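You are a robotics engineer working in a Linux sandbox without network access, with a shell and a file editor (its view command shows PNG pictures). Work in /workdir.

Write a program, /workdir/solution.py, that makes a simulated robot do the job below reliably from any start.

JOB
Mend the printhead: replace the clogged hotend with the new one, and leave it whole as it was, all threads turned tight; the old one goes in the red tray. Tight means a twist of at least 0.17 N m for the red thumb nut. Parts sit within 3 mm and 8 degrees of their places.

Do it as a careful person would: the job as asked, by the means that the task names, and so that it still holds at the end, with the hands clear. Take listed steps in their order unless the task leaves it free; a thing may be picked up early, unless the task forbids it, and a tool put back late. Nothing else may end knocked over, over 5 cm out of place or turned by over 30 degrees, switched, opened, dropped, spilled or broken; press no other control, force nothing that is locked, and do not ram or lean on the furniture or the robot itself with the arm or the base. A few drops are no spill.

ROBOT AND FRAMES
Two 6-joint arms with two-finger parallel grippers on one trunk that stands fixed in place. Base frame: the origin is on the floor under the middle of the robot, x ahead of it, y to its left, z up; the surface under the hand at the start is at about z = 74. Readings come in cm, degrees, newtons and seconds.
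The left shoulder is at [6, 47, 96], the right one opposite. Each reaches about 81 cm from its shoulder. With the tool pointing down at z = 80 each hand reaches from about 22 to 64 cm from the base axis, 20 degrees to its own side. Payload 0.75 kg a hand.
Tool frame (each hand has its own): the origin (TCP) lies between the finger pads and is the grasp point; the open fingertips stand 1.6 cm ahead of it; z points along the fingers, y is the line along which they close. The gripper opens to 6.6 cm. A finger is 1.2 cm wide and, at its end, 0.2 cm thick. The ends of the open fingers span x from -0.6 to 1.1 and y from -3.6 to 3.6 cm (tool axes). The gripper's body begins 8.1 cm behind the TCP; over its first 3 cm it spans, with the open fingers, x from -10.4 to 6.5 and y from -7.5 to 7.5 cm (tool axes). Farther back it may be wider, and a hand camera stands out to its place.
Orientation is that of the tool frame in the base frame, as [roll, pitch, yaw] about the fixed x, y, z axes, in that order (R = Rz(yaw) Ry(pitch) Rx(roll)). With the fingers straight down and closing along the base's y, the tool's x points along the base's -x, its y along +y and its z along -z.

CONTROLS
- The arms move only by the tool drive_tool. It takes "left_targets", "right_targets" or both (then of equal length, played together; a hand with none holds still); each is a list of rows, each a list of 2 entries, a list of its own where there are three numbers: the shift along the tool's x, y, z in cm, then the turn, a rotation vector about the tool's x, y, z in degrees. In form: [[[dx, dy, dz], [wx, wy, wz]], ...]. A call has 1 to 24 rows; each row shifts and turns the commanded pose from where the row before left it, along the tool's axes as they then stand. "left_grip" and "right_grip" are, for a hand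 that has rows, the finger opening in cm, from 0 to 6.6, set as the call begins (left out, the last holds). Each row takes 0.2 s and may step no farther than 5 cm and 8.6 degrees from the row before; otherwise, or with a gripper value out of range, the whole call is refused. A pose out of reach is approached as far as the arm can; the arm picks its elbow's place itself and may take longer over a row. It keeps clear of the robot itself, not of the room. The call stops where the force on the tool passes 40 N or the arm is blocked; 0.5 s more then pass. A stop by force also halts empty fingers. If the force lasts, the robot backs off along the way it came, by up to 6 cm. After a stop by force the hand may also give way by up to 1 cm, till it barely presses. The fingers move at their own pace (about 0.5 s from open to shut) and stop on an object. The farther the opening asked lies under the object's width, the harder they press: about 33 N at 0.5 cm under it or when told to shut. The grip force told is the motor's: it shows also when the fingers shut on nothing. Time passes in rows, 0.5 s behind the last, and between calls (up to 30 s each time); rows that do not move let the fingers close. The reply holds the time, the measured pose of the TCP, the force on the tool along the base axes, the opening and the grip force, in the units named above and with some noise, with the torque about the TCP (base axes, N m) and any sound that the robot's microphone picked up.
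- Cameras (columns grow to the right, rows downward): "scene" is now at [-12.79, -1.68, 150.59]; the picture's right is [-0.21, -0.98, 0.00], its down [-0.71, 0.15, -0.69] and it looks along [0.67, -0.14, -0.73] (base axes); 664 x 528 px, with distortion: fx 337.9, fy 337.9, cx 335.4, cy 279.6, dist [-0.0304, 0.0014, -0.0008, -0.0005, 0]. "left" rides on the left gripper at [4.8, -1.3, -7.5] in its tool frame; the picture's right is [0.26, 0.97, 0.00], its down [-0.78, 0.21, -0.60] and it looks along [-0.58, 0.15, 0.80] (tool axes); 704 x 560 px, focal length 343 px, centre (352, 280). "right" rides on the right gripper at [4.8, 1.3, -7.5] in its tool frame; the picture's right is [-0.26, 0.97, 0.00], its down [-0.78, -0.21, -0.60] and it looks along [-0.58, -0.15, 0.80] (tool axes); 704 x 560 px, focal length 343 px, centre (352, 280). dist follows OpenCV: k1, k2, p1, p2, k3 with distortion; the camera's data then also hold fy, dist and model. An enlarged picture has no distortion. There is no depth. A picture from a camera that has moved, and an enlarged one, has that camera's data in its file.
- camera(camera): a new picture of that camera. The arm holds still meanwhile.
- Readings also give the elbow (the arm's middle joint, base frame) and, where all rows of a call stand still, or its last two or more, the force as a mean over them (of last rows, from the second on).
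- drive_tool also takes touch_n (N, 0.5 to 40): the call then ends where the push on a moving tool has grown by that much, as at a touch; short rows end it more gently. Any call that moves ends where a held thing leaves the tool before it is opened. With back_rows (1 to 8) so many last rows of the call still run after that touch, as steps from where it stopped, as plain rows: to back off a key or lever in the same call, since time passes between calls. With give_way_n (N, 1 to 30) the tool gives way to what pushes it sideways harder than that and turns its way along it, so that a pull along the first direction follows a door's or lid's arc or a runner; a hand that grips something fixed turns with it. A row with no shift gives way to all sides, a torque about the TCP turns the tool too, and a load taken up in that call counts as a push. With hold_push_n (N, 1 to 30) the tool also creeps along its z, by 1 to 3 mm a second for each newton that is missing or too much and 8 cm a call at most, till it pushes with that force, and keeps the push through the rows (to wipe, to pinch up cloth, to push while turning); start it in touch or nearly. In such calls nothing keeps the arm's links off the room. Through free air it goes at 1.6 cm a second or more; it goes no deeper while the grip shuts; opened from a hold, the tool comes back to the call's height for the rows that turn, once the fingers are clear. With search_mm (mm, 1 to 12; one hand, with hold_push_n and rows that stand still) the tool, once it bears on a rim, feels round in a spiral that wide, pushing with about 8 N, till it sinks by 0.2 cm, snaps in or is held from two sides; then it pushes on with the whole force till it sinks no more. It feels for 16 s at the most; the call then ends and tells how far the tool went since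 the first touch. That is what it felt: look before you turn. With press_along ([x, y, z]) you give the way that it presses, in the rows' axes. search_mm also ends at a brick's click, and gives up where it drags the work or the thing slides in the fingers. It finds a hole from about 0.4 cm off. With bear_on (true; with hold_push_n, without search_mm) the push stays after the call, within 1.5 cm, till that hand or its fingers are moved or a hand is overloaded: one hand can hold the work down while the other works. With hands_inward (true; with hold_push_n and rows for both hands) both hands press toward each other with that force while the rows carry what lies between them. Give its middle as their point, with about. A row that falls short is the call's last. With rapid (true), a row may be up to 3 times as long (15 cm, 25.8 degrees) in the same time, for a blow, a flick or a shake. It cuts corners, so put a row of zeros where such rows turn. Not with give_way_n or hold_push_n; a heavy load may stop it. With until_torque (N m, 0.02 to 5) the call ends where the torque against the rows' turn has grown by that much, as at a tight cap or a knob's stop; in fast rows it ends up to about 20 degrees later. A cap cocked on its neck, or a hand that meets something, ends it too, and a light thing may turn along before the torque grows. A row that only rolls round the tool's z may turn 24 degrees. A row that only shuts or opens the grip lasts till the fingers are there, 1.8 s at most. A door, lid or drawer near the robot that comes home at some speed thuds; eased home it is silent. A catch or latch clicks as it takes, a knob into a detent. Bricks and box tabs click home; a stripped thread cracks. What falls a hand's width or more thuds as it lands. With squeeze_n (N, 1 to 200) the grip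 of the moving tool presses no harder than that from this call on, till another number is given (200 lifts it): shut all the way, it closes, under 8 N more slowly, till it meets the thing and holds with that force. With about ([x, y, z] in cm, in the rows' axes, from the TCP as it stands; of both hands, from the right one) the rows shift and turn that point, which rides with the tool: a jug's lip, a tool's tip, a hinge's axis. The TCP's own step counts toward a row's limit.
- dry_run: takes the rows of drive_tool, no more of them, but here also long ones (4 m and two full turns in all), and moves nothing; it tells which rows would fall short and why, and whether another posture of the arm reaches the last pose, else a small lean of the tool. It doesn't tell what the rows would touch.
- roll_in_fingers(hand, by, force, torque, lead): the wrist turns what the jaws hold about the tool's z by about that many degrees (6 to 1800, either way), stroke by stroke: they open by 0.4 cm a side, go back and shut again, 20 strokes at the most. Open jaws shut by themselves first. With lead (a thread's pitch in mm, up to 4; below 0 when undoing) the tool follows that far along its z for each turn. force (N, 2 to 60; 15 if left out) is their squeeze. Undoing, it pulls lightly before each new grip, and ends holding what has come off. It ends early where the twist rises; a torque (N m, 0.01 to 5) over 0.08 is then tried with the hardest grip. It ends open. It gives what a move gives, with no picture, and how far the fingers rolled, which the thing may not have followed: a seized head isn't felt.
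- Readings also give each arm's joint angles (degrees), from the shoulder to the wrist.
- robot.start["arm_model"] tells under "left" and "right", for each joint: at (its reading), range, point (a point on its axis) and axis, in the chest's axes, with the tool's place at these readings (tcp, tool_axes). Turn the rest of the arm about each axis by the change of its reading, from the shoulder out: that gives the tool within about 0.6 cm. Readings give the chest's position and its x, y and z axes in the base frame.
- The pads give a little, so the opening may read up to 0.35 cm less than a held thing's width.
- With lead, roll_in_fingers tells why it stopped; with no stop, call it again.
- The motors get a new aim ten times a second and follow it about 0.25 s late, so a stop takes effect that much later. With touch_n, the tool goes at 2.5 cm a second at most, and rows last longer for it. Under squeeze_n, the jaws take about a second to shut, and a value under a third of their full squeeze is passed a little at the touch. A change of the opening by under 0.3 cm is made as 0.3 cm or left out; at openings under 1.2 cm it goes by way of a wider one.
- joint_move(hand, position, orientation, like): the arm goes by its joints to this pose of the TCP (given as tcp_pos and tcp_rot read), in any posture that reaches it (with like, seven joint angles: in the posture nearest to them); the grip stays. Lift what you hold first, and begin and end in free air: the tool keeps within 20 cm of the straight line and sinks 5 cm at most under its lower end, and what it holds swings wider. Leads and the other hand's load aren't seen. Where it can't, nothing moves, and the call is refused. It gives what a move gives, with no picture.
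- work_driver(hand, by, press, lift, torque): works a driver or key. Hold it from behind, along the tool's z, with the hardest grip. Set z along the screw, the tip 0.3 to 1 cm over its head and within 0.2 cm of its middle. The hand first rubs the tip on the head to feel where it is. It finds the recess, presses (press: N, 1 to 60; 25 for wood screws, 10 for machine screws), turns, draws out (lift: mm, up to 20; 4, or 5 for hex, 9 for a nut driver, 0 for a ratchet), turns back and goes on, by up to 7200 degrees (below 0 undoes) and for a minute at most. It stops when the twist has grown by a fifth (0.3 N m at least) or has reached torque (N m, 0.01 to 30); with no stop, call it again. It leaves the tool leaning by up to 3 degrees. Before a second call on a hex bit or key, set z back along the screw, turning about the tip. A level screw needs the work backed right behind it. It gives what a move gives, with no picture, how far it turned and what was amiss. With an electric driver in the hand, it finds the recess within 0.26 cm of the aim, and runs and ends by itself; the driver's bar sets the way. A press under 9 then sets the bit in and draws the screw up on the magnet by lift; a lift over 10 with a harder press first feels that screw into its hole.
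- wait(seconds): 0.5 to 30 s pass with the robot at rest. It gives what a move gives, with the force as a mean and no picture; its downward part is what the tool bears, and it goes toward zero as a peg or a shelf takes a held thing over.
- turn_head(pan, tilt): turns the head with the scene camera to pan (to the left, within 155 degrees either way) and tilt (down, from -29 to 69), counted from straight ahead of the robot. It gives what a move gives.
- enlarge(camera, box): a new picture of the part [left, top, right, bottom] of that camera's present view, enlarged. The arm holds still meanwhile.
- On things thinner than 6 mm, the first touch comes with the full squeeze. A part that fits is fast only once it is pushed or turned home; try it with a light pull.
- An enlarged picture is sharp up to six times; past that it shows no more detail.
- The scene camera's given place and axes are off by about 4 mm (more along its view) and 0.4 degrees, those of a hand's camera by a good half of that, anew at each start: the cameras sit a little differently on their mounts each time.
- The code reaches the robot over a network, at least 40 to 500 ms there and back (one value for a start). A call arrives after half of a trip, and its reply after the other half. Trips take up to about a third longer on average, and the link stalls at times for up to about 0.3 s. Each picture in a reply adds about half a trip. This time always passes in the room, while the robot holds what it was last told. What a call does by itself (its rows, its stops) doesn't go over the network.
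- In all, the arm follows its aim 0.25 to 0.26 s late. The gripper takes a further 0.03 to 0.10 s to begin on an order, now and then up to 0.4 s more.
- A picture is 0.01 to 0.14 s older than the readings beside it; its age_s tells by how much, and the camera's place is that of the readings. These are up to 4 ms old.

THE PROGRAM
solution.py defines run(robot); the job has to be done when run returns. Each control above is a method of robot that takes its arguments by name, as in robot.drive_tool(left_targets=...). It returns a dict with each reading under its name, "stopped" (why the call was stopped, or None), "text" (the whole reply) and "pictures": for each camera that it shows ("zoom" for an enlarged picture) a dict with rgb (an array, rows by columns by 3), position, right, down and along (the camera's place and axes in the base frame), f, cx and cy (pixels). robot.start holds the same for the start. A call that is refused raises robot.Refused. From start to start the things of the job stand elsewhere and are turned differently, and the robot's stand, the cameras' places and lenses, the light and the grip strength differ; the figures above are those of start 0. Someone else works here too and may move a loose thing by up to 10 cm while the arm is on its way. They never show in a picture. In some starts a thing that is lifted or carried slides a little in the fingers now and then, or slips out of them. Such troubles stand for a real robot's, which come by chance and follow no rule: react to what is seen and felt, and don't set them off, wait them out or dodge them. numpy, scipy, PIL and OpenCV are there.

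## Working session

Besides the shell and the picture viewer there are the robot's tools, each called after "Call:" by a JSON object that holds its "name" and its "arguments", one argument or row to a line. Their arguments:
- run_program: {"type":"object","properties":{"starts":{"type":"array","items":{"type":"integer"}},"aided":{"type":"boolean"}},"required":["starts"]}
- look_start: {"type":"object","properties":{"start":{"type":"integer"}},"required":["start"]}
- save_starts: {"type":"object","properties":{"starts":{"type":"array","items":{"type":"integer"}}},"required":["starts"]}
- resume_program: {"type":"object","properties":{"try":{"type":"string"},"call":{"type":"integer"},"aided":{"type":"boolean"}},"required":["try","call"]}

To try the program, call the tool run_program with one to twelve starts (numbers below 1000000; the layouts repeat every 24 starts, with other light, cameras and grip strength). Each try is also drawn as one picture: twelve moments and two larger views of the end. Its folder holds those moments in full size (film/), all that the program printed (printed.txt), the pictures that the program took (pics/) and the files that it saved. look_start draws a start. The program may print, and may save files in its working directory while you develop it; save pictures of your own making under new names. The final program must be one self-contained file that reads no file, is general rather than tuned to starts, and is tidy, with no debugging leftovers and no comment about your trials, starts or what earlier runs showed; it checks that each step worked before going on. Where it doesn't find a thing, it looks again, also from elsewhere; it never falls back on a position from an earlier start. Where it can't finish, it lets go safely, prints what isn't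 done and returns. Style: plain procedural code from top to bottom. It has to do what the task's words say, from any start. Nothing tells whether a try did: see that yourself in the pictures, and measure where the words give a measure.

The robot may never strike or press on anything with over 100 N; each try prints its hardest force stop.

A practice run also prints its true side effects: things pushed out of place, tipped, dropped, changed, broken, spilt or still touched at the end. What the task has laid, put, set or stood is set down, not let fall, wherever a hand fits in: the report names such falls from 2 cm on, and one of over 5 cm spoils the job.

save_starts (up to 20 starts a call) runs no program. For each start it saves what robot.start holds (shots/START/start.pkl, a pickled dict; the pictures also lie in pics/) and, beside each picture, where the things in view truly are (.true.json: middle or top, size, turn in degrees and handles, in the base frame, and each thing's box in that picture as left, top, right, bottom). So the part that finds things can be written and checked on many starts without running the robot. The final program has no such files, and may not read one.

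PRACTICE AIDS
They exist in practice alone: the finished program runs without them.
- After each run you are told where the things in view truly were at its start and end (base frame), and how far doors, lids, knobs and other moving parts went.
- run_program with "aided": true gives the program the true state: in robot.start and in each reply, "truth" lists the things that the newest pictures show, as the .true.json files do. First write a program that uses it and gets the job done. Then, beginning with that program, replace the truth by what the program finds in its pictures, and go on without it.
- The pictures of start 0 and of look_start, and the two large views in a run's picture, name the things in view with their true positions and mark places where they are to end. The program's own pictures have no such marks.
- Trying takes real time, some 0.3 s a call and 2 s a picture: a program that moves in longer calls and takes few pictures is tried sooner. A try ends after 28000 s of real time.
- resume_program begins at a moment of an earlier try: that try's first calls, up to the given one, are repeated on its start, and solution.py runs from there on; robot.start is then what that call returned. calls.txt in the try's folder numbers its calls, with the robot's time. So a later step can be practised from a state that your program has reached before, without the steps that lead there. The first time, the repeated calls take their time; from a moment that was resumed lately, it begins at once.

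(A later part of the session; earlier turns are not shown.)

View /workdir/view/a.png

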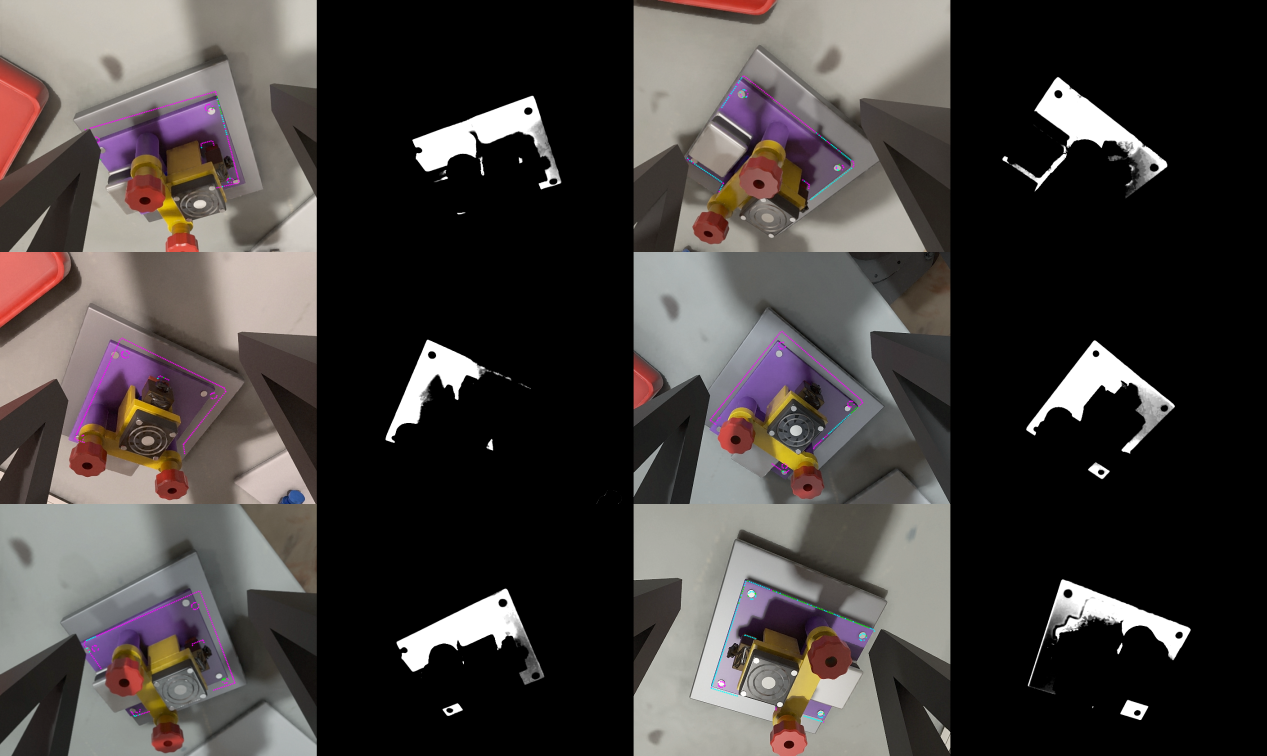

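```bash
cd /workdir && wc -l src/* && cat tools/build.sh && cat src/a_geom.py src/b_models.py
```

```text
   79 src/a_geom.py
  132 src/b_models.py
  165 src/c_vision.py
   29 src/d_arm.py
  252 src/e_move.py
  382 src/f_look.py
  335 src/g_carry.py
   87 src/h_drag.py
  171 src/i_nuts.py
   91 src/j_job.py
   59 src/z_debug.py
 1782 total
#!/bin/bash
# build.sh EXPFILE|- [RUN CHECKPOINT]
cd /workdir; E=$1; [ "$E" = - ] && E=/dev/null; cat src/[a-z]_*.py $E > solution.py
if [ -n "$2" ]; then python3 -c "
import base64,zlib,pickle,glob
f=glob.glob('runs/$2*/ck_$3.pkl')[0]; b=open(f,'rb').read(); print(f,'call',pickle.loads(b)[0])
open('solution.py','a').write('\nSAVED=%r\n'%base64.b64encode(zlib.compress(b)))"; fi
python3 -m py_compile solution.py; python3 -m pyflakes solution.py 2>/dev/null | head
"""Swap the clogged hotend of a printhead for the new one.

Lengths are in cm, angles in degrees; poses are 4 x 4 matrices.  The arms' readings are too rough for
this job, so every part is measured in the hand camera by fitting a small solid model to its edges.
"""
import cv2
import numpy as np
from scipy.spatial import ConvexHull
from scipy.spatial.distance import cdist
from scipy.spatial.transform import Rotation

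TABLE_Z = 74.0


class Mishap(Exception):
    """Something went wrong that is worth another try."""


class GiveUp(Exception):
    """A step cannot be done."""


# ---------------------------------------------------------------- poses

def shift(x=0.0, y=0.0, z=0.0):
    T = np.eye(4)
    T[:3, 3] = x, y, z
    return T


def turn(x=0.0, y=0.0, z=0.0):
    T = np.eye(4)
    T[:3, :3] = cv2.Rodrigues(np.radians([float(x), float(y), float(z)]))[0]
    return T


def inv(T):
    return np.linalg.inv(T)


def apply(T, points):
    return np.asarray(points, float) @ T[:3, :3].T + T[:3, 3]


def norm(v):
    return float(np.linalg.norm(v))


def heading(v):
    return np.degrees(np.arctan2(v[..., 1], v[..., 0]))


def wrap(angle):
    return (angle + 180) % 360 - 180


def tilt(T):
    """How far a pose's z leans from the z of the frame that it is given in."""
    return np.degrees(np.arccos(np.clip(T[..., 2, 2], -1, 1)))


def moved_to(T, position):
    T = T.copy()
    T[:3, 3] = position
    return T


def nudge(T, step):
    return T @ shift(*step[:3]) @ turn(*step[3:])


def gap_between(A, B):
    """The step that nudges pose A onto pose B."""
    D = inv(A) @ B
    return np.r_[D[:3, 3], Rotation.from_matrix(D[:3, :3]).as_rotvec(degrees=True)]


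STRAIGHT_DOWN = turn(y=180)


# ---------------------------------------------------------------- solid models

def solid(points, paint):
    """A convex solid: its planes, and its edges with the two planes that meet in each."""
    points = np.asarray(points, float)
    hull = ConvexHull(points)
    eq = hull.equations
    edges = [np.r_[points[np.delete(corners, k)].ravel(), eq[i], eq[j]]
             for i, (corners, others) in enumerate(zip(hull.simplices, hull.neighbors))
             for k, j in enumerate(others) if j > i and eq[i, :3] @ eq[j, :3] < 0.9999]
    middle = (points.min(0) + points.max(0)) / 2
    return {"paint": paint, "planes": np.unique(eq.round(5), axis=0), "edges": np.array(edges), "points": points,
            "middle": middle, "radius": np.linalg.norm(points - middle, axis=1).max()}


def corners_of(xs, ys, zs):
    return np.array([(x, y, z) for x in xs for y in ys for z in zs], float)


def box(xs, ys, zs, paint):
    return solid(corners_of(xs, ys, zs), paint)


def post(x, y, zs, radius, paint, sides=24):
    """A cylinder along z."""
    r = radius * 2 / (1 + np.cos(np.pi / sides))
    return solid([(x + r * np.cos(t), y + r * np.sin(t), z)
                  for t in np.arange(sides) * 2 * np.pi / sides for z in zs], paint)


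def roller(ys, radius, paint, sides=24):
    """A cylinder round the y axis."""
    return solid(post(0, 0, ys, radius, paint, sides)["points"][:, [0, 2, 1]], paint)


def points_of(model):
    return np.concatenate([part["points"] for part in model])


def finger_model(gap):
    """Both fingers in the tool's frame; only their ends are exact."""
    end = np.r_[corners_of((0.87, -0.14), (0.04, 0.14), [1.72]), corners_of((1.48, -1.44), (0.39, 2.3), [-2])]
    root = [(x, y, z) for x, z in ((1.6, -1.9), (-1.55, -1.9), (2.9, -3.9), (3.2, -6.5), (-3, -6.5)) for y in (0.3, 3.2)]
    return [solid([(x, side * (gap / 2 + y), z) for x, y, z in points], paint)
            for side in (-1, 1) for points, paint in ((end, "finger"), (root, "unsure"))]


def gripper_points(gap):
    """Points all over the open fingers and the front of the gripper's body."""
    ends = [np.linspace(tip, top, 9) for tip, top in zip(corners_of((-0.2, 0.35, 0.9), (0, 0.15), [1.72]),
                                                         corners_of((-1.5, 0, 1.5), (0.4, 2.3), [-2]))]
    finger = np.concatenate(ends + [corners_of((-2, 0, 2), (0.4, 3), (-3, -4.5, -6))]) + [0, gap / 2, 0]
    return np.r_[finger, finger * [1, -1, 1], corners_of(np.linspace(-10.4, 6.5, 11), np.linspace(-7.5, 7.5, 10), [-8.1])]


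def touches(model, points, margin):
    return any(((points @ part["planes"][:, :3].T + part["planes"][:, 3]).max(1) < margin).any() for part in model)


def holds(pinch, width, spins, rolls=(0,), depth=0.57, price=0, most_lean=180):
    """Tool poses in a part's frame that pinch it at a point, leaning by all sorts of angles."""
    leans = {s * a for a in (0, 8, 16, 24, 32, *range(42, 181, 10)) for s in (-1, 1) if a <= most_lean}
    return [{"pose": shift(*pinch) @ turn(y=roll) @ turn(z=spin) @ STRAIGHT_DOWN @ turn(y=lean) @ shift(z=depth - 1.72),
             "width": width, "price": price} for roll in rolls for spin in spins for lean in sorted(leans)]


def hotend_holds(roll):
    """Holds for a hotend that is rolled by some angle; only shallow ones can lean far to its side."""
    return (holds((0, 0, 0), 2.1, (-90, 90), np.array([0, -9, 9, -18, 18]) - roll, most_lean=52)
            + holds((0, 0, 0), 2.1, (-90, 90), np.array([-30, 30]) - roll, 0.25, 4, most_lean=32))


def tray_ring(inset, z):
    """The tray's outline with its rounded corners, at some height and drawn in by some amount."""
    return np.array([(6.1 * x + (0.88 - inset) * np.cos(t), 4.6 * y + (0.88 - inset) * np.sin(t), z)
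                     for k, (x, y) in enumerate(((1, 1), (-1, 1), (-1, -1), (1, -1))) for t in np.radians([0, 45, 90]) + k * np.pi / 2])


def lying_on(*sides):
    """Turns that bring each of some directions in a part's frame downward."""
    return [turn(*Rotation.align_vectors([[0, 0, -1]], [side])[0].as_rotvec(degrees=True)) for side in sides]


# The printhead's frame lies on the table under its middle, with x along its two studs and the nozzle toward -y.
STUDS = [(-3.1, 1.35), (3.1, 1.35)]
HEAD = {
    "model": [box((-6.5, 6.5), (-5.8, 5.8), (0, 1.24), "base"),
              box((-4.38, 4.38), (-4.43, 5.54), (1.24, 1.75), "purple"),
              box((-0.78, 0.78), (-3.31, -2.42), (1.75, 2.56), "red"),
              box((-1.7, 1.7), (2.15, 5.5), (1.75, 4.3), "unsure"),
              box((-2.6, 2.6), (1.15, 1.55), (1.75, 4.0), "unsure")]
    + [post(x, y, (1.88, 1.9), 0.257, "dot", 16) for x in (-3.695, 3.695) for y in (-3.747, 4.85)]
    + [post(x, y, (1.75, 4.65), 0.77, "purple") for x, y in STUDS]
    + [post(x, y, (4.65, 6.11), 0.29, "plain", 16) for x, y in STUDS],
    "paint": "purple", "size": 6.0, "within": 0.035, "rests": [turn()]}
TRAY_WALL = np.stack([tray_ring(0, 2.4), tray_ring(0.5, 2.4), tray_ring(0.25, 0), tray_ring(0.6, 0)], axis=1)
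TRAY = {
    "model": [solid(np.r_[tray_ring(0.4, 0), tray_ring(0.4, 0.4)], "red")]
    + [solid(np.r_[TRAY_WALL[k - 1], TRAY_WALL[k]], "red") for k in range(len(TRAY_WALL))],
    "paint": "red", "size": 8.0, "within": 0.1, "rests": [turn()]}
NUT = {
    "model": [post(0, 0, (0.166, 1.15), 1.135, "red"), post(0, 0, (-1.15, 0.166), 0.7, "yellow"),
              post(0, 0, (1.14, 1.153), 0.328, "hole", 16)],
    "paint": "red", "size": 1.6, "within": 0.085, "rests": [turn(), turn(x=72), turn(x=90), turn(x=180)],
    "holds": holds((0, 0, 0.67), 2.25, range(0, 360, 30)) + holds((0, 0, 0), 2.3, (-90, 90), [90], price=10)}
COVER = {
    "model": [box((-3.1, 3.1), (1.69, 3.31), (0.27, 0.97), "yellow"),
              box((-1.73, 1.73), (-1.59, 1.7), (0.225, 1.13), "yellow"),
              box((-1.485, 1.485), (-1.485, 1.485), (1.13, 1.93), "plain"), post(0, 0, (2.02, 2.04), 0.43, "dot")]
    + [post(3.1 * s, 2.5, (0.27, 0.97), 1.0, "yellow") for s in (-1, 1)]
    + [box((1.35 * s, 1.74 * s), (-0.87, 1.565), (-2.55, 0.225), "yellow") for s in (-1, 1)]
    + [post(x, y, (2.08, 2.1), 0.2, "dot", 12) for x in (-1.2, 1.2) for y in (-1.2, 1.2)],
    "paint": "yellow", "size": 4.5, "within": 0.035,
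    "rests": [turn(x=angle) for angle in (0, -55, -92, -152, 180, 89, 76)]
    + lying_on((0.84, -0.53, -0.1), (-0.84, -0.53, -0.1), (0.77, 0, -0.64), (-0.77, 0, -0.64))}
COVER["holds"] = [hold for hold in holds((0, 0, 0), 3.47, (-90, 90)) + holds((0, 0, 1.95), 3.0, (0, 180), price=5)
                  + [hold for x in (-3.1, 3.1) for hold in holds((x, 2.5, 0.62), 0.7, (-90, 90), [90], price=8)]
                  if not touches(COVER["model"], apply(hold["pose"], gripper_points(hold["width"] + 1)), 0.2)]
HOTEND = {
    "model": [roller((-0.97, 1.645), 1.09, "blue"), roller((1.645, 2.05), 0.8, "blue"), roller((2.05, 2.65), 0.6, "blue"),
              roller((2.65, 3.05), 0.8, "blue"), box((-0.98, 0.98), (-2.44, -1.32), (-0.8, 0.8), "plain"),
              roller((-3.04, -2.44), 0.42, "unsure", 8), roller((-1.32, -0.97), 0.5, "unsure", 8)],
    "paint": "blue", "size": 3.2, "within": 0.04, "rests": [turn(y=roll) for roll in (0, 17, -17, 30, -30, 90, -90)],
    "propped": [turn(x=22), turn(x=-22)], "holds": hotend_holds(0) + hotend_holds(90) + hotend_holds(-90)}
NUTS = ["first nut", "second nut"]
KINDS = {"printhead": HEAD, "tray": TRAY, "cover": COVER, "old hotend": HOTEND, "new hotend": HOTEND,
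         NUTS[0]: NUT, NUTS[1]: NUT}
HOMES = {"cover": shift(0, -1.15, 4.4), "old hotend": shift(0, -1.0, 3.4), "new hotend": shift(0, -1.0, 3.4),
         NUTS[0]: shift(*STUDS[0], 6.55), NUTS[1]: shift(*STUDS[1], 6.55)}
THREAD_LENGTH, THREAD_PITCH = 0.6, 0.1
```

```bash
cd /workdir && cat src/c_vision.py src/f_look.py
```

```text
# ---------------------------------------------------------------- pictures

HUES = {"red": (3, 13, 0.22), "yellow": (45, 12, 0.28), "blue": (221, 22, 0.22), "purple": (272, 24, 0.12)}
PAINTS = list(HUES) + ["plain", "dot", "hole", "finger", "base", "unsure"]
NOTHING = len(PAINTS)


def camera_pose(pic):
    T = np.eye(4)
    T[:3, :3] = Rotation.from_matrix(np.array([pic["right"], pic["down"], pic["along"]]).T).as_matrix()
    T[:3, 3] = pic["position"]
    return T


def project(pic, points):
    """Pixels of points that are given in the camera's frame."""
    return points[..., :2] / np.maximum(points[..., 2:], 0.1) * pic["f"] + [pic["cx"], pic["cy"]]


def rays(pic, pixels):
    flat = (np.asarray(pixels, float) - [pic["cx"], pic["cy"]]) / pic["f"]
    return np.concatenate([flat, np.ones_like(flat[..., :1])], axis=-1)


def prepare(pic):
    """Add to a picture its smoothed colours and, for each paint, how much every pixel looks like it."""
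    if "dist" in pic:
        K = np.array([[pic["f"], 0, pic["cx"]], [0, pic["f"], pic["cy"]], [0, 0, 1]])
        pic = dict(pic, rgb=cv2.undistort(pic["rgb"], K, np.array(pic["dist"], float)))
    rgb = cv2.GaussianBlur(pic["rgb"].astype(np.float32) / 255, (0, 0), 0.8)
    hue = cv2.cvtColor(rgb, cv2.COLOR_RGB2HSV)[..., 0]
    top = rgb.max(2)
    saturation = (top - rgb.min(2)) / (top + 0.06)
    maps = [np.clip((saturation - least) / 0.14, 0, 1) * np.clip(3 - 2 * np.abs(wrap(hue - middle)) / width, 0, 1)
            for middle, width, least in HUES.values()]
    return dict(pic, smooth=np.sqrt(rgb), paint=np.dstack(maps).astype(np.float32), pose=camera_pose(pic))


def sample(image, pixels):
    pixels = pixels.astype(np.float32)
    return cv2.remap(image, pixels[..., 0], pixels[..., 1], cv2.INTER_LINEAR, borderMode=cv2.BORDER_REPLICATE)


def in_picture(pic, pixels, margin=0):
    rows, columns = pic["rgb"].shape[:2]
    return (pixels >= margin).all(-1) & (pixels[..., 0] < columns - margin) & (pixels[..., 1] < rows - margin)


def cast(scene, directions):
    """Depth, paint and owner of what rays from the camera meet first; scene lists (model, pose in the camera)."""
    depth = np.full(len(directions), np.inf)
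    paint = np.full(len(directions), NOTHING)
    owner = np.full(len(directions), -1)
    for number, (model, T) in enumerate(scene):
        eye, ways = inv(T)[:3, 3], directions @ T[:3, :3]
        units = ways / np.linalg.norm(ways, axis=1, keepdims=True)
        for part in model:
            to_middle = part["middle"] - eye
            near = np.flatnonzero(to_middle @ to_middle - (units @ to_middle) ** 2 < part["radius"] ** 2)
            if not len(near):
                continue
            slope = ways[near] @ part["planes"][:, :3].T + 1e-12
            t = -(part["planes"][:, :3] @ eye + part["planes"][:, 3]) / slope
            enter, leave = np.where(slope < 0, t, 0).max(1), np.where(slope > 0, t, np.inf).min(1)
            hit = (enter < leave) & (enter < depth[near])
            depth[near[hit]], paint[near[hit]], owner[near[hit]] = enter[hit], PAINTS.index(part["paint"]), number
    return depth, paint, owner


def outline(pic, model, T, others=(), spacing=5.0, creases=False):
    """Visible edge points of a model: the points, their outward normals in the picture and the paints on both sides."""
    eye = np.r_[inv(T)[:3, 3], 1]
    points, ways, middles = [], [], []
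    for part in model:
        e = part["edges"]
        front = np.c_[e[:, 6:10] @ eye > 0, e[:, 10:14] @ eye > 0]
        e = e[front.any(1) if creases and len(e) == 12 else front[:, 0] != front[:, 1]]
        ends = [project(pic, apply(T, e[:, k:k + 3])) for k in (0, 3)]
        run = np.r_[0, np.cumsum(np.minimum(np.linalg.norm(ends[1] - ends[0], axis=1), 1500) + 1e-6)]
        at = np.arange(spacing / 2, run[-1], spacing)
        k = np.searchsorted(run, at) - 1
        way = e[k, 3:6] - e[k, :3]
        points.append(e[k, :3] + way * ((at - run[k]) / (run[k + 1] - run[k]))[:, None])
        ways.append(way / np.linalg.norm(way, axis=1, keepdims=True))
        middles.append(np.tile(part["points"].mean(0), (len(k), 1)))
    points, ways, middles = map(np.concatenate, (points, ways, middles))
    seen = apply(T, points)
    pixels = project(pic, seen)
    keep = in_picture(pic, pixels, 4) & (seen[:, 2] > 1)
    points, ways, middles, seen, pixels = points[keep], ways[keep], middles[keep], seen[keep], pixels[keep]
    normals = (project(pic, apply(T, points + 0.01 * ways)) - pixels)[:, ::-1] * [1, -1]
    normals /= np.linalg.norm(normals, axis=1, keepdims=True) + 1e-12
    normals *= np.sign(((pixels - project(pic, apply(T, middles))) * normals).sum(1, keepdims=True))
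    scene = [(model, T)] + list(others)
    depth, paint, owner = (v.reshape(4, -1) for v in cast(
        scene, rays(pic, np.concatenate([pixels + normals * step for step in (-0.2, 0.2, -2, 2)]))))
    keep = (depth[1] > seen[:, 2] - 0.03 - 3 * seen[:, 2] / pic["f"]) & (owner[0] == 0) & (paint[0] == paint[2])
    keep &= (paint[1] == paint[3]) & ~np.isin(paint[0], [PAINTS.index("unsure"), PAINTS.index("base")])
    keep &= (paint[1] != PAINTS.index("unsure")) | ((owner[1] > 0) & (depth[1] > seen[:, 2]))
    keep &= (paint[1] != PAINTS.index("finger")) | (owner[1] == 0)
    keep &= (paint[0] != paint[1]) | (creases & (paint[0] == PAINTS.index("plain")))
    return points[keep], normals[keep], paint[0, keep], paint[1, keep]


def find_edges(pic, pixels, normals, inner, outer, reach):
    """For each edge point, how far along its normal the picture has that edge, and how clear it is."""
    steps = np.arange(-reach - 3, reach + 4)
    line = pixels[:, None] + normals[:, None] * steps[:, None]
    colour, paint = sample(pic["smooth"], line), sample(pic["paint"], line)
    paint = np.concatenate([paint, np.zeros(paint.shape[:2] + (NOTHING + 1 - len(HUES),))], axis=2)
    index = np.arange(len(pixels))
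    which = paint[index, :, inner] - paint[index, :, outer]
    change = np.linalg.norm(colour[:, 2:] - colour[:, :-2], axis=2)
    step = (which[:, :-6] + which[:, 1:-5] - which[:, 5:-1] - which[:, 6:]) / 2
    brighter = (colour[:, 5:-1] - colour[:, 1:-5]).mean(2)
    dark = np.isin(inner, [PAINTS.index("hole"), PAINTS.index("finger")])[:, None]
    coloured = ((inner < len(HUES)) | (outer < len(HUES)))[:, None]
    light = (inner == PAINTS.index("dot"))[:, None]
    fits = np.where(dark, brighter / 0.08, np.where(coloured, step / 0.7, np.where(light, -brighter, abs(brighter)) / 0.08))
    mirrored = (np.isin(inner, [PAINTS.index("blue"), PAINTS.index("plain")]) & (outer == PAINTS.index("red")))[:, None]
    fits = np.where(mirrored, np.maximum(fits, abs(brighter) / 0.08), fits)
    middle = change[:, 2:-2]
    peak = (middle >= change[:, 1:-3]) & (middle >= change[:, 3:-1]) & in_picture(pic, line[:, 3:-3], 2)
    clear = np.clip(fits, 0, 1) * middle / (middle + 0.04) * peak
    best = np.argmax(clear * (1 - 0.5 * (steps[3:-3] / (reach + 1)) ** 2), axis=1)
    before, at, after = (change[index, best + k] for k in (1, 2, 3))
    fraction = np.clip((before - after) / (2 * np.minimum(before - 2 * at + after, -1e-6)), -0.5, 0.5)
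    return best - reach + fraction, clear[index, best]


def fit(pic, model, T, spread, others=(), reach=0.5, creases=False, within=0.035, axes=np.eye(3)):
    """Move a model (pose T in the camera's frame) onto its edges in a picture.

    spread tells how far each of its six coordinates may change (along axes, if they are not its own), reach how far to search and within how exact it is.
    Returns the pose, the share of the expected edge points that were found, and what they tell of each coordinate.
    """
    prior, scale = T, pic["f"] / max(T[2, 3], 4)
    axes = np.kron(np.eye(2), axes)
    stiffness = axes.T @ np.diag(1 / np.square(spread)) @ axes
    least = max(4.0, 2 * (within - 0.02) * scale)
    window = float(np.clip(reach * scale, least, 70))
    for _ in range(14):
        points, normals, inner, outer = outline(pic, model, T, others, 4 + window / 8, creases)
        if len(points) < 12:
            return T, 0.0, np.zeros((6, 6))
        pixels = project(pic, apply(T, points))
        offset, clear = find_edges(pic, pixels, normals, inner, outer, int(window))
        found = pixels + normals * offset[:, None]
        slopes = np.stack([((project(pic, apply(nudge(T, step), points)) - pixels) * normals).sum(1) * 1000
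                           for step in np.eye(6) / 1000], axis=1)
        width = max(window / 3, 1.0)
        for _ in range(4):
            miss = ((found - project(pic, apply(T, points))) * normals).sum(1)
            weight = clear * (clear > 0.12) / (1 + (miss / width) ** 2) ** 2 / (2 * width) ** 2
            T = nudge(T, np.linalg.solve(slopes.T @ (slopes * weight[:, None]) + stiffness,
                                         slopes.T @ (weight * miss) - stiffness @ gap_between(prior, T)))
        miss = ((found - project(pic, apply(T, points))) * normals).sum(1)
        good = (clear > 0.12) & (abs(miss) < max(1.5, within * scale))
        moved = np.abs(project(pic, apply(T, points)) - pixels).max()
        if window <= least and moved < 0.4:
            break
        window = max(least, min(window, max(window * 0.55, moved)))
    return T, float(good.mean()), slopes[good].T @ slopes[good] / 4


# ---------------------------------------------------------------- looking

CELL = 0.25
GRID = np.stack(np.meshgrid(np.arange(14, 70, CELL), np.arange(-42, 56, CELL), [TABLE_Z], indexing="ij"), -1)[:, :, 0]


def eye(hand):
    return tool(hand) @ world[hand]["mount"]


def enlarged(camera, whole, points):
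    """An enlarged picture round some points, which are given in the camera's frame."""
    size = np.array(whole["rgb"].shape[1::-1], float)
    pixels = np.clip(project(whole, points), 0, size)
    half = size / 2 * np.clip((np.ptp(pixels, axis=0) / size).max(), 1 / 5, 1)
    middle = np.clip((pixels.min(0) + pixels.max(0)) / 2, half, size - half)
    corners = [int(round(v)) for v in np.r_[middle - half, middle + half]]
    return prepare(world["robot"].enlarge(camera=camera, box=corners)["pictures"]["zoom"])


def look(hand, points, margin):
    """A picture by a hand's camera of some points and a margin round them."""
    points = np.concatenate([points + step for step in corners_of(*[(-margin, margin)] * 2, [0])])
    pic = enlarged(hand, world[hand]["lens"], apply(inv(eye(hand)), points))
    world[hand]["read"] = joints_for(hand, pic["pose"] @ inv(MOUNT[hand]))
    pic.update(hand=hand)
    debug_picture(pic)  # dbg
    return pic


def overview(pan, tilt_down):
    """A picture of the table by the head camera, with the arms out of the way."""
    for hand in SIDE:
        park(hand)
    world["robot"].turn_head(pan=pan, tilt=tilt_down)
    whole = world["robot"].camera(camera="scene")["pictures"]["scene"]
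    pic = enlarged("scene", whole, apply(inv(camera_pose(whole)), corners_of((20, 68), (-38, 55), [TABLE_Z])))
    pic.update(hand=None, pose=world["head_camera_error"] @ pic["pose"])
    debug_picture(pic)  # dbg
    return pic


def seen_from(pic):
    return eye(pic["hand"]) if pic["hand"] else pic["pose"]


def on_printhead():
    return [name for name in things if things[name]["on"] == "printhead" and name != "printhead"]


def model_of(name):
    """A thing's model; the printhead's includes the parts that sit on it."""
    mounted = on_printhead() if name == "printhead" else []
    return KINDS[name]["model"] + [solid(apply(things[other]["pose"], part["points"]), part["paint"])
                                   for other in mounted for part in KINDS[other]["model"]]


def all_but(pic, name):
    """The models and poses in the camera of all else that a picture may show."""
    hand = pic["hand"]
    names = standing(name, *(on_printhead() if name == "printhead" else []))
    names += [held_by(hand)] if hand and held_by(hand) not in (None, name) else []
    scene = [(KINDS[other]["model"], inv(seen_from(pic)) @ place_of(other)) for other in names]
    return scene + ([(finger_model(world[hand]["gap"]), inv(world[hand]["mount"]))] if hand else [])


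def calibrate_mount(hand):
    """Find where the camera truly sits from the fingertips in its picture."""
    pic = look(hand, apply(tool(hand), corners_of((-1.5, 2), (-4.5, 4.5), (-1, 2.5))), 0)
    T, share, _ = fit(pic, finger_model(world[hand]["gap"]), inv(MOUNT[hand]), [0.25] * 6, reach=0.7)
    log("mount", hand, gap_between(inv(MOUNT[hand]), T), share)  # dbg
    if share > 0.7:
        world[hand]["mount"] = inv(T)
    return share > 0.7


def head_in_camera(hand, guess):
    return inv(forward(hand, world[hand]["read"] + offsets(hand, guess)) @ world[hand]["mount"]) @ head_pose(guess)


def doubt_head():
    """Forget how well the printhead's place was known."""
    world["doubt"][12:] = world["doubt"][:, 12:] = 0
    world["doubt"][12:, 12:] = np.diag(HEAD_DOUBT)


def learn_from_head(hand, T, information):
    """Kalman update of the joints' offsets and the printhead's place from its pose T in a hand's camera."""
    noise = inv(information + np.eye(6) * 1e-3) + np.diag(np.square([0.005] * 3 + [0.04] * 3))
    drift = np.diag(np.square([0.03, 0.05, 0.05, 0.08, 0.08, 0.08] * 2 + [0.03, 0.03, 0.1]))
    new = guess = world["guess"]
    for n in range(3):
        expected = head_in_camera(hand, new)
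        slopes = np.stack([gap_between(expected, head_in_camera(hand, new + step)) * 100 for step in np.eye(15) / 100], 1)
        miss = gap_between(expected, T) + slopes @ (new - guess)
        if n == 0 and miss @ inv(slopes @ (world["doubt"] + drift) @ slopes.T + noise) @ miss > 60:
            log("head jumped", miss)  # dbg
            doubt_head()
        doubt = world["doubt"] + drift
        gain = doubt @ slopes.T @ inv(slopes @ doubt @ slopes.T + noise)
        new = guess + gain @ miss
    world.update(guess=new, doubt=(np.eye(15) - gain @ slopes) @ doubt)


def fit_thing(pic, name, T, reach):
    """Fit a thing from a pose T in the camera.

    The printhead is finally fitted without its loose parts.  A nut's lobes are not modelled and its tilt
    shows poorly, so it keeps its tilt unless that has clearly changed.
    """
    kind, others = KINDS[name], all_but(pic, name)
    if kind is HEAD:
        T = fit(pic, model_of(name), T, [2, 2, 2, 6, 6, 6], others, reach)[0]
        mounted = [(KINDS[other]["model"], T @ things[other]["pose"]) for other in on_printhead()]
        return fit(pic, HEAD["model"], T, [2, 2, 2, 6, 6, 6], others + mounted, 0.15)
    if kind is NUT:
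        free = fit(pic, NUT["model"], T, [0.5, 0.5, 0.5, 5, 5, 1], others, reach, within=NUT["within"])
        if norm(gap_between(T, free[0])[3:]) > 6:
            return free
        return fit(pic, NUT["model"], moved_to(T, free[0][:3, 3]), [0.5] * 3 + [0.05] * 3, others, 0.1, within=NUT["within"])
    return fit(pic, kind["model"], T, [0.5, 0.5, 0.5, 6, 12, 6], others, reach, kind is HOTEND, kind["within"])


def with_depth_of(T, known, within):
    """A shiny part's distance is measured poorly: keep the known one if the part has not moved across the view."""
    sight = T[:3, 3] / norm(T[:3, 3])
    slid = sight * (known[:3, 3] @ sight)
    return moved_to(T, slid) if norm(slid - known[:3, 3]) < within and norm(slid - T[:3, 3]) < 0.6 else T


def above_table(pic, name, T):
    """A pose that lies too deep in the table is slid back along the line of sight."""
    sight = T[:3, 3] - seen_from(pic)[:3, 3]
    sunk = TABLE_Z - 0.4 - apply(T, points_of(KINDS[name]["model"]))[:, 2].min()
    return shift(*sight / sight[2] * max(sunk, 0)) @ T


def fit_roll(pic, name, T):
    """Only the heater block's edges tell how a hotend is rolled, so all rolls are tried; the known one is favoured."""
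    others = all_but(pic, name)
    fits = [fit(pic, HOTEND["model"], T @ turn(y=roll), [0.3, 0.3, 0.3, 3, 4, 3], others, 0.12, True, HOTEND["within"])
            for roll in range(-90, 90, 10)]
    return max(fits, key=lambda f: f[1] - 0.0003 * norm(gap_between(T, f[0])[3:]))


def measure(pic, name, place=None):
    """Refine a thing's place (the known one, if none is given) from a hand's picture; tells whether it was there."""
    expected = inv(seen_from(pic)) @ (place_of(name) if place is None else place)
    starts = [(expected, reach, 0.8) for reach in (0.15, 0.5, 1.5)]
    if KINDS[name] is HOTEND and things[name]["on"] == "table":
        starts += [(expected @ shift(x=0.35 * way) @ turn(y=18 * way), 0.15, 0.8) for way in (1, -1)]
    if KINDS[name] is HOTEND:
        starts += [(expected @ shift(y=along), 0.25, 0.68) for along in (0.4, -0.4, 0.8, -0.8)]
    if things[name]["on"] in SIDE:
        pinch = inv(world[pic["hand"]]["mount"]) @ shift(z=1.15)
        starts += [(pinch @ shift(z=slide) @ turn(y=swing) @ inv(pinch) @ expected, 0.5, 0.62)
                   for swing in (0, 15, -15, 30, -30, 50, -50, 75, -75) for slide in (0, 0.5)]

    def merit(result):
        return result[1] - min(0.12, 0.08 * norm(gap_between(expected, result[0]) * [1, 1, 1, 0.06, 0.03, 0.06]))

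    T, share, information = expected, 0.0, None
    for start, reach, enough in starts:
        if merit((T, share)) < enough - 0.03:
            T, share, information = max((T, share, information), fit_thing(pic, name, start, reach), key=merit)
    if name == "new hotend" and 0.3 < share < 0.88:
        rolled = fit_roll(pic, name, T)
        if rolled[1] > (share + 0.02 if things[name]["on"] == "table" else max(share + 0.1, 0.75)):
            T, share, information = rolled
    if KINDS[name] is HOTEND and things[name]["on"] == "printhead":
        T = with_depth_of(T, inv(seen_from(pic)) @ head_pose() @ HOMES[name], 0.15)
    elif KINDS[name] is HOTEND and things[name]["on"] in SIDE:
        T = with_depth_of(T, expected, 0.05)
    debug_measure(pic, name, expected, T, share)  # dbg
    if share < 0.5:
        return False
    if name == "printhead":
        learn_from_head(pic["hand"], T, information)
    else:
        note(name, above_table(pic, name, seen_from(pic) @ T), things[name]["on"])
    return True


def resting(name, R, x, y, height=TABLE_Z):
    """The pose of a thing that lies at x, y on a level surface, turned by R."""
    return shift(x, y, height - apply(R, points_of(KINDS[name]["model"]))[:, 2].min()) @ R


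def pixel_grid(low, high, counts):
    return np.stack(np.meshgrid(*map(np.linspace, low, high, counts)), -1)


def unexplained(pic, scene):
    """A picture's paints without those of the known things."""
    size = np.array(pic["rgb"].shape[1::-1])
    pixels = pixel_grid((0, 0), size - 1, size // 4)
    depth, paint, _ = (v.reshape(pixels.shape[:2]) for v in cast(scene, rays(pic, pixels.reshape(-1, 2))))
    known = np.dstack([paint == k for k in range(len(HUES))]).astype(np.uint8)
    slack = int(0.8 * pic["f"] / (seen_from(pic)[2, 3] - TABLE_Z) / 4) + 1
    return pic["paint"] * (1 - cv2.resize(cv2.dilate(known, np.ones((3, 3)), iterations=slack), size.tolist()))


def patches_of(pic, paint, size):
    """The places on the table with most of a paint within a thing's size."""
    points = GRID + [0, 0, 1.8]
    seen = apply(inv(seen_from(pic)), points)
    pixels = project(pic, seen)
    flat = sample(paint, pixels) * in_picture(pic, pixels) * (seen[..., 2] > 1)
    dense = cv2.GaussianBlur(flat, (0, 0), size / 2 / CELL)
    window = 2 * int(size / CELL) + 1
    peaks = (dense == cv2.dilate(dense, np.ones((window, window)))) & (dense > 0.08)
    return points[peaks][np.argsort(-dense[peaks])][:6]


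def match_paints(pic, paints, model, T, colour, size, others, slides=1):
    """Slide a model (pose T on the table) onto the paints round it; returns how well they overlap and the pose."""
    camera = seen_from(pic)
    middle = apply(inv(camera), T[:3, 3])
    half = 1.4 * size * pic["f"] / middle[2]
    pixels = pixel_grid(project(pic, middle) - half, project(pic, middle) + half, (36, 36))
    seen = (sample(paints, pixels) * in_picture(pic, pixels)[..., None]).reshape(-1, len(HUES))
    ways, inside = rays(pic, pixels.reshape(-1, 2)), in_picture(pic, pixels).ravel()
    for n in range(slides + 1):
        _, paint, owner = cast([(model, inv(camera) @ T)] + others, ways)
        drawn = (paint[:, None] == np.arange(len(HUES))) & ((owner == 0) & inside)[:, None]
        if min(drawn[:, colour].sum(), seen[:, colour].sum()) < 5:
            return 0.0, T
        if n < slides:
            there, here = (camera[:3, :3] @ np.average(ways, 0, w[:, colour]) for w in (seen, drawn))
            T = shift(*(there / there[2] - here / here[2]) * (TABLE_Z + 1.8 - camera[2, 3])) @ T
    return np.minimum(drawn, seen).sum() / np.maximum(drawn, seen).sum(), T


def locate(pic, name, near):
    """The pose at which a picture shows a thing, anywhere on the table and lying any way up, or None."""
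    kind, model, others, camera = KINDS[name], model_of(name), all_but(pic, name), seen_from(pic)
    colour = PAINTS.index(kind["paint"])
    paints = unexplained(pic, others) * np.isin(list(HUES), [part["paint"] for part in model])
    spots = [spot for spot in patches_of(pic, paints[..., colour], kind["size"]) if near is None or norm(spot[:2] - near) < 25]
    fingers = others[-1:] if pic["hand"] else []
    guesses = [head_pose() @ HOMES[name]] if name in HOMES and near is not None else []
    for rest in kind["rests"] + kind.get("propped", []):
        yaws = range(0, 360, 360 if kind is NUT and abs(rest[2, 2]) > 0.9 else 20)
        tried = [match_paints(pic, paints, model, resting(name, turn(z=yaw) @ rest, *spot[:2]), colour, kind["size"], fingers)
                 for spot in spots for yaw in yaws]
        guesses += [T for overlap, T in sorted(tried, key=lambda guess: -guess[0])[:3] if overlap > 0.3]
    spread = [1, 1, 1, 5, 5, 12] if pic["hand"] else [1, 1, 0.4, 3, 3, 12]
    best, place = 0.0, None
    for guess in guesses:
        T, share, _ = fit(pic, model, inv(camera) @ guess, spread, others, 0.8, kind is HOTEND, kind["within"], guess[:3, :3])
        overlap = match_paints(pic, paints, model, camera @ T, colour, kind["size"], others, 0)[0]
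        log("  guess", name, (camera @ T)[:3, 3], heading((camera @ T)[:3, 0]), tilt(camera @ T), overlap, share)  # dbg
        likely = overlap > 0.45 and share > (0.45 if pic["hand"] or kind["size"] > 5 else 0.25)
        if (likely or (pic["hand"] and overlap > 0.3 and share > 0.65)) and overlap * share > best:
            best, place = overlap * share, camera @ T
    return place


def search(pic, name, near=None):
    """Look for a lost thing in a picture; tells whether it was found."""
    place = locate(pic, name, near)
    if place is None:
        return False
    if name == "printhead":
        world["guess"][12:] = *place[:2, 3], heading(place[:3, 0])
        doubt_head()
        things[name]["lost"] = False
    else:
        on_top = name in HOMES and not things["printhead"]["lost"] and (abs((inv(head_pose()) @ place)[:2, 3]) < [6.5, 5.8]).all()
        note(name, above_table(pic, name, place), "printhead" if on_top else "table")
    things[name]["rough"] = not pic["hand"]
    return True


def view_from(hand, point, swing, distance=21):
    """Aim a hand's camera at a point, from its shoulder's side but swung round by some angle."""
    use(hand)
    R = turn(z=heading(point - SHOULDER[hand]) + swing) @ STRAIGHT_DOWN @ turn(y=10)
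    travel(hand, leaned_in(hand, moved_to(R, point - apply(R @ MOUNT[hand], [0, 0, distance])), point))


def find(name):
    """Look for a thing whose place is not known: by the head camera, then from above by the hands' cameras."""
    last = place_of(name)[:2, 3] if norm(place_of(name)[:2, 3]) else None
    if search(overview(5, 52), name, last):
        return
    spots = [(x, y) for x in (34, 48) for y in (30, 10, -15)]
    for x, y in spots if last is None else [last] + sorted(spots, key=lambda spot: norm(spot - last))[:3]:
        hand, point = "left" if y > 0 else "right", np.array([x, y, TABLE_Z + 2])
        for swing in (0, 80, -80):
            view_from(hand, point, swing, 27)
            if search(look(hand, point[None], 14), name):
                return
    if not search(overview(-10, 58), name):
        raise GiveUp(f"the {name} is nowhere to be seen")


def see(hand, *names):
    """Measure some things in one picture, searching round about for any that is not where it was."""
    bodies = [body_of(name)[8 if name == "printhead" else 0:] for name in names]
    pic = look(hand, np.concatenate(bodies), 4 if things[names[0]]["rough"] else 0.9)
    for name in names:
        if not things[name]["rough"] and measure(pic, name):
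            continue
        if things[name]["on"] == hand:
            raise Mishap(f"the {name} is not seen in the fingers")
        last, allowed = place_of(name)[:3, 3], 15 if things[name]["rough"] else 3
        lose(name)
        if not search(pic, name, last[:2]):
            pic = look(hand, last[None], 14)
            search(pic, name, last[:2])
        if things[name]["lost"] or not measure(pic, name) or norm(place_of(name)[:3, 3] - last) > allowed:
            things[name]["rough"] = True
            raise Mishap(f"the {name} is not where it was")


def nearest_hand(point):
    return min(SIDE, key=lambda hand: norm(point[:2] - SHOULDER[hand][:2]))


def make_sure_of(name):
    """Find a thing if it is lost, and look at it from close by if only the head camera has seen it."""
    if things[name]["lost"]:
        find(name)
    if things[name]["rough"]:
        point = place_of(name)[:3, 3]
        view_from(nearest_hand(point), point, 0, 19 if KINDS[name]["size"] < 5 else 26)
        see(nearest_hand(point), name)


def take_stock():
    """Look over the table for things that have been moved."""
    pic = overview(5, 52)
    for name in standing(*on_printhead()):
        last = place_of(name)[:2, 3]
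        place = locate(pic, name, last)
        if place is not None and 2 < norm(place[:2, 3] - last) < 13:
            log("moved", name, last, place[:2, 3])  # dbg
            search(pic, name, last)


def calibrate(hand):
    """Learn an arm's errors from three views of the printhead."""
    for swing in (0, 55, -55):
        view_from(hand, apply(head_pose(), [0, 0, 4]), swing)
        pic = look(hand, body_of("printhead"), 3)
        place = locate(pic, "printhead", None)
        if (place is not None and norm((place - head_pose())[:2, 3]) > 7) or not (
                measure(pic, "printhead", place) or measure(pic, "printhead")):
            lose("printhead")
            raise Mishap("the printhead is not where it was")
        things["printhead"]["rough"] = False


def map_table(pic):
    """Mark where something unknown stands on the table, how far smaller specks are, and where the table ends."""
    seen = apply(inv(pic["pose"]), GRID)
    shade = np.log(sample(pic["smooth"], project(pic, seen)) ** 2 + 0.03)
    edges = np.abs(cv2.GaussianBlur(shade, (0, 0), 0.8) - cv2.GaussianBlur(shade, (0, 0), 1.6)).max(2) > 0.016
    known = cast(all_but(pic, None), (seen / seen[..., 2:]).reshape(-1, 3))[2].reshape(edges.shape) >= 0
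    edges &= cv2.dilate(known.astype(np.uint8), np.ones((3, 3)), iterations=int(1.5 / CELL)) == 0
    _, labels, stats, _ = cv2.connectedComponentsWithStats(cv2.dilate(edges.astype(np.uint8), np.ones((3, 3))))
    clutter = edges & (stats[:, 2:4].max(1) * CELL > 4)[labels]
    across = cv2.dilate(edges.astype(np.uint8), np.ones((7, 3)))[:, np.abs(GRID[0, :, 1]) < 30].mean(1)
    edge = np.flatnonzero((across > 0.6) & (GRID[:, 0, 0] < head_pose()[0, 3])).max(initial=3) - 3
    clutter[:edge] = clutter[-1] = clutter[:, 0] = clutter[:, -1] = True
    world.update(clutter=clutter | ~in_picture(pic, project(pic, seen)), edge=GRID[edge, 0, 0],
                 to_speck=cv2.distanceTransform(1 - edges.astype(np.uint8), cv2.DIST_L2, 5) * CELL)


def cells_of(points):
    return np.round((points[..., :2] - GRID[0, 0, :2]) / CELL).astype(np.int32)


def room(*but):
    """For each cell of the table, how far it lies from the nearest thing or edge."""
    taken = world["clutter"].astype(np.uint8)
    for name in standing(*but):
        cv2.fillConvexPoly(taken, cv2.convexHull(cells_of(body_of(name))[:, ::-1].copy()), 1)
    return cv2.distanceTransform(1 - taken, cv2.DIST_L2, 5) * CELL
```

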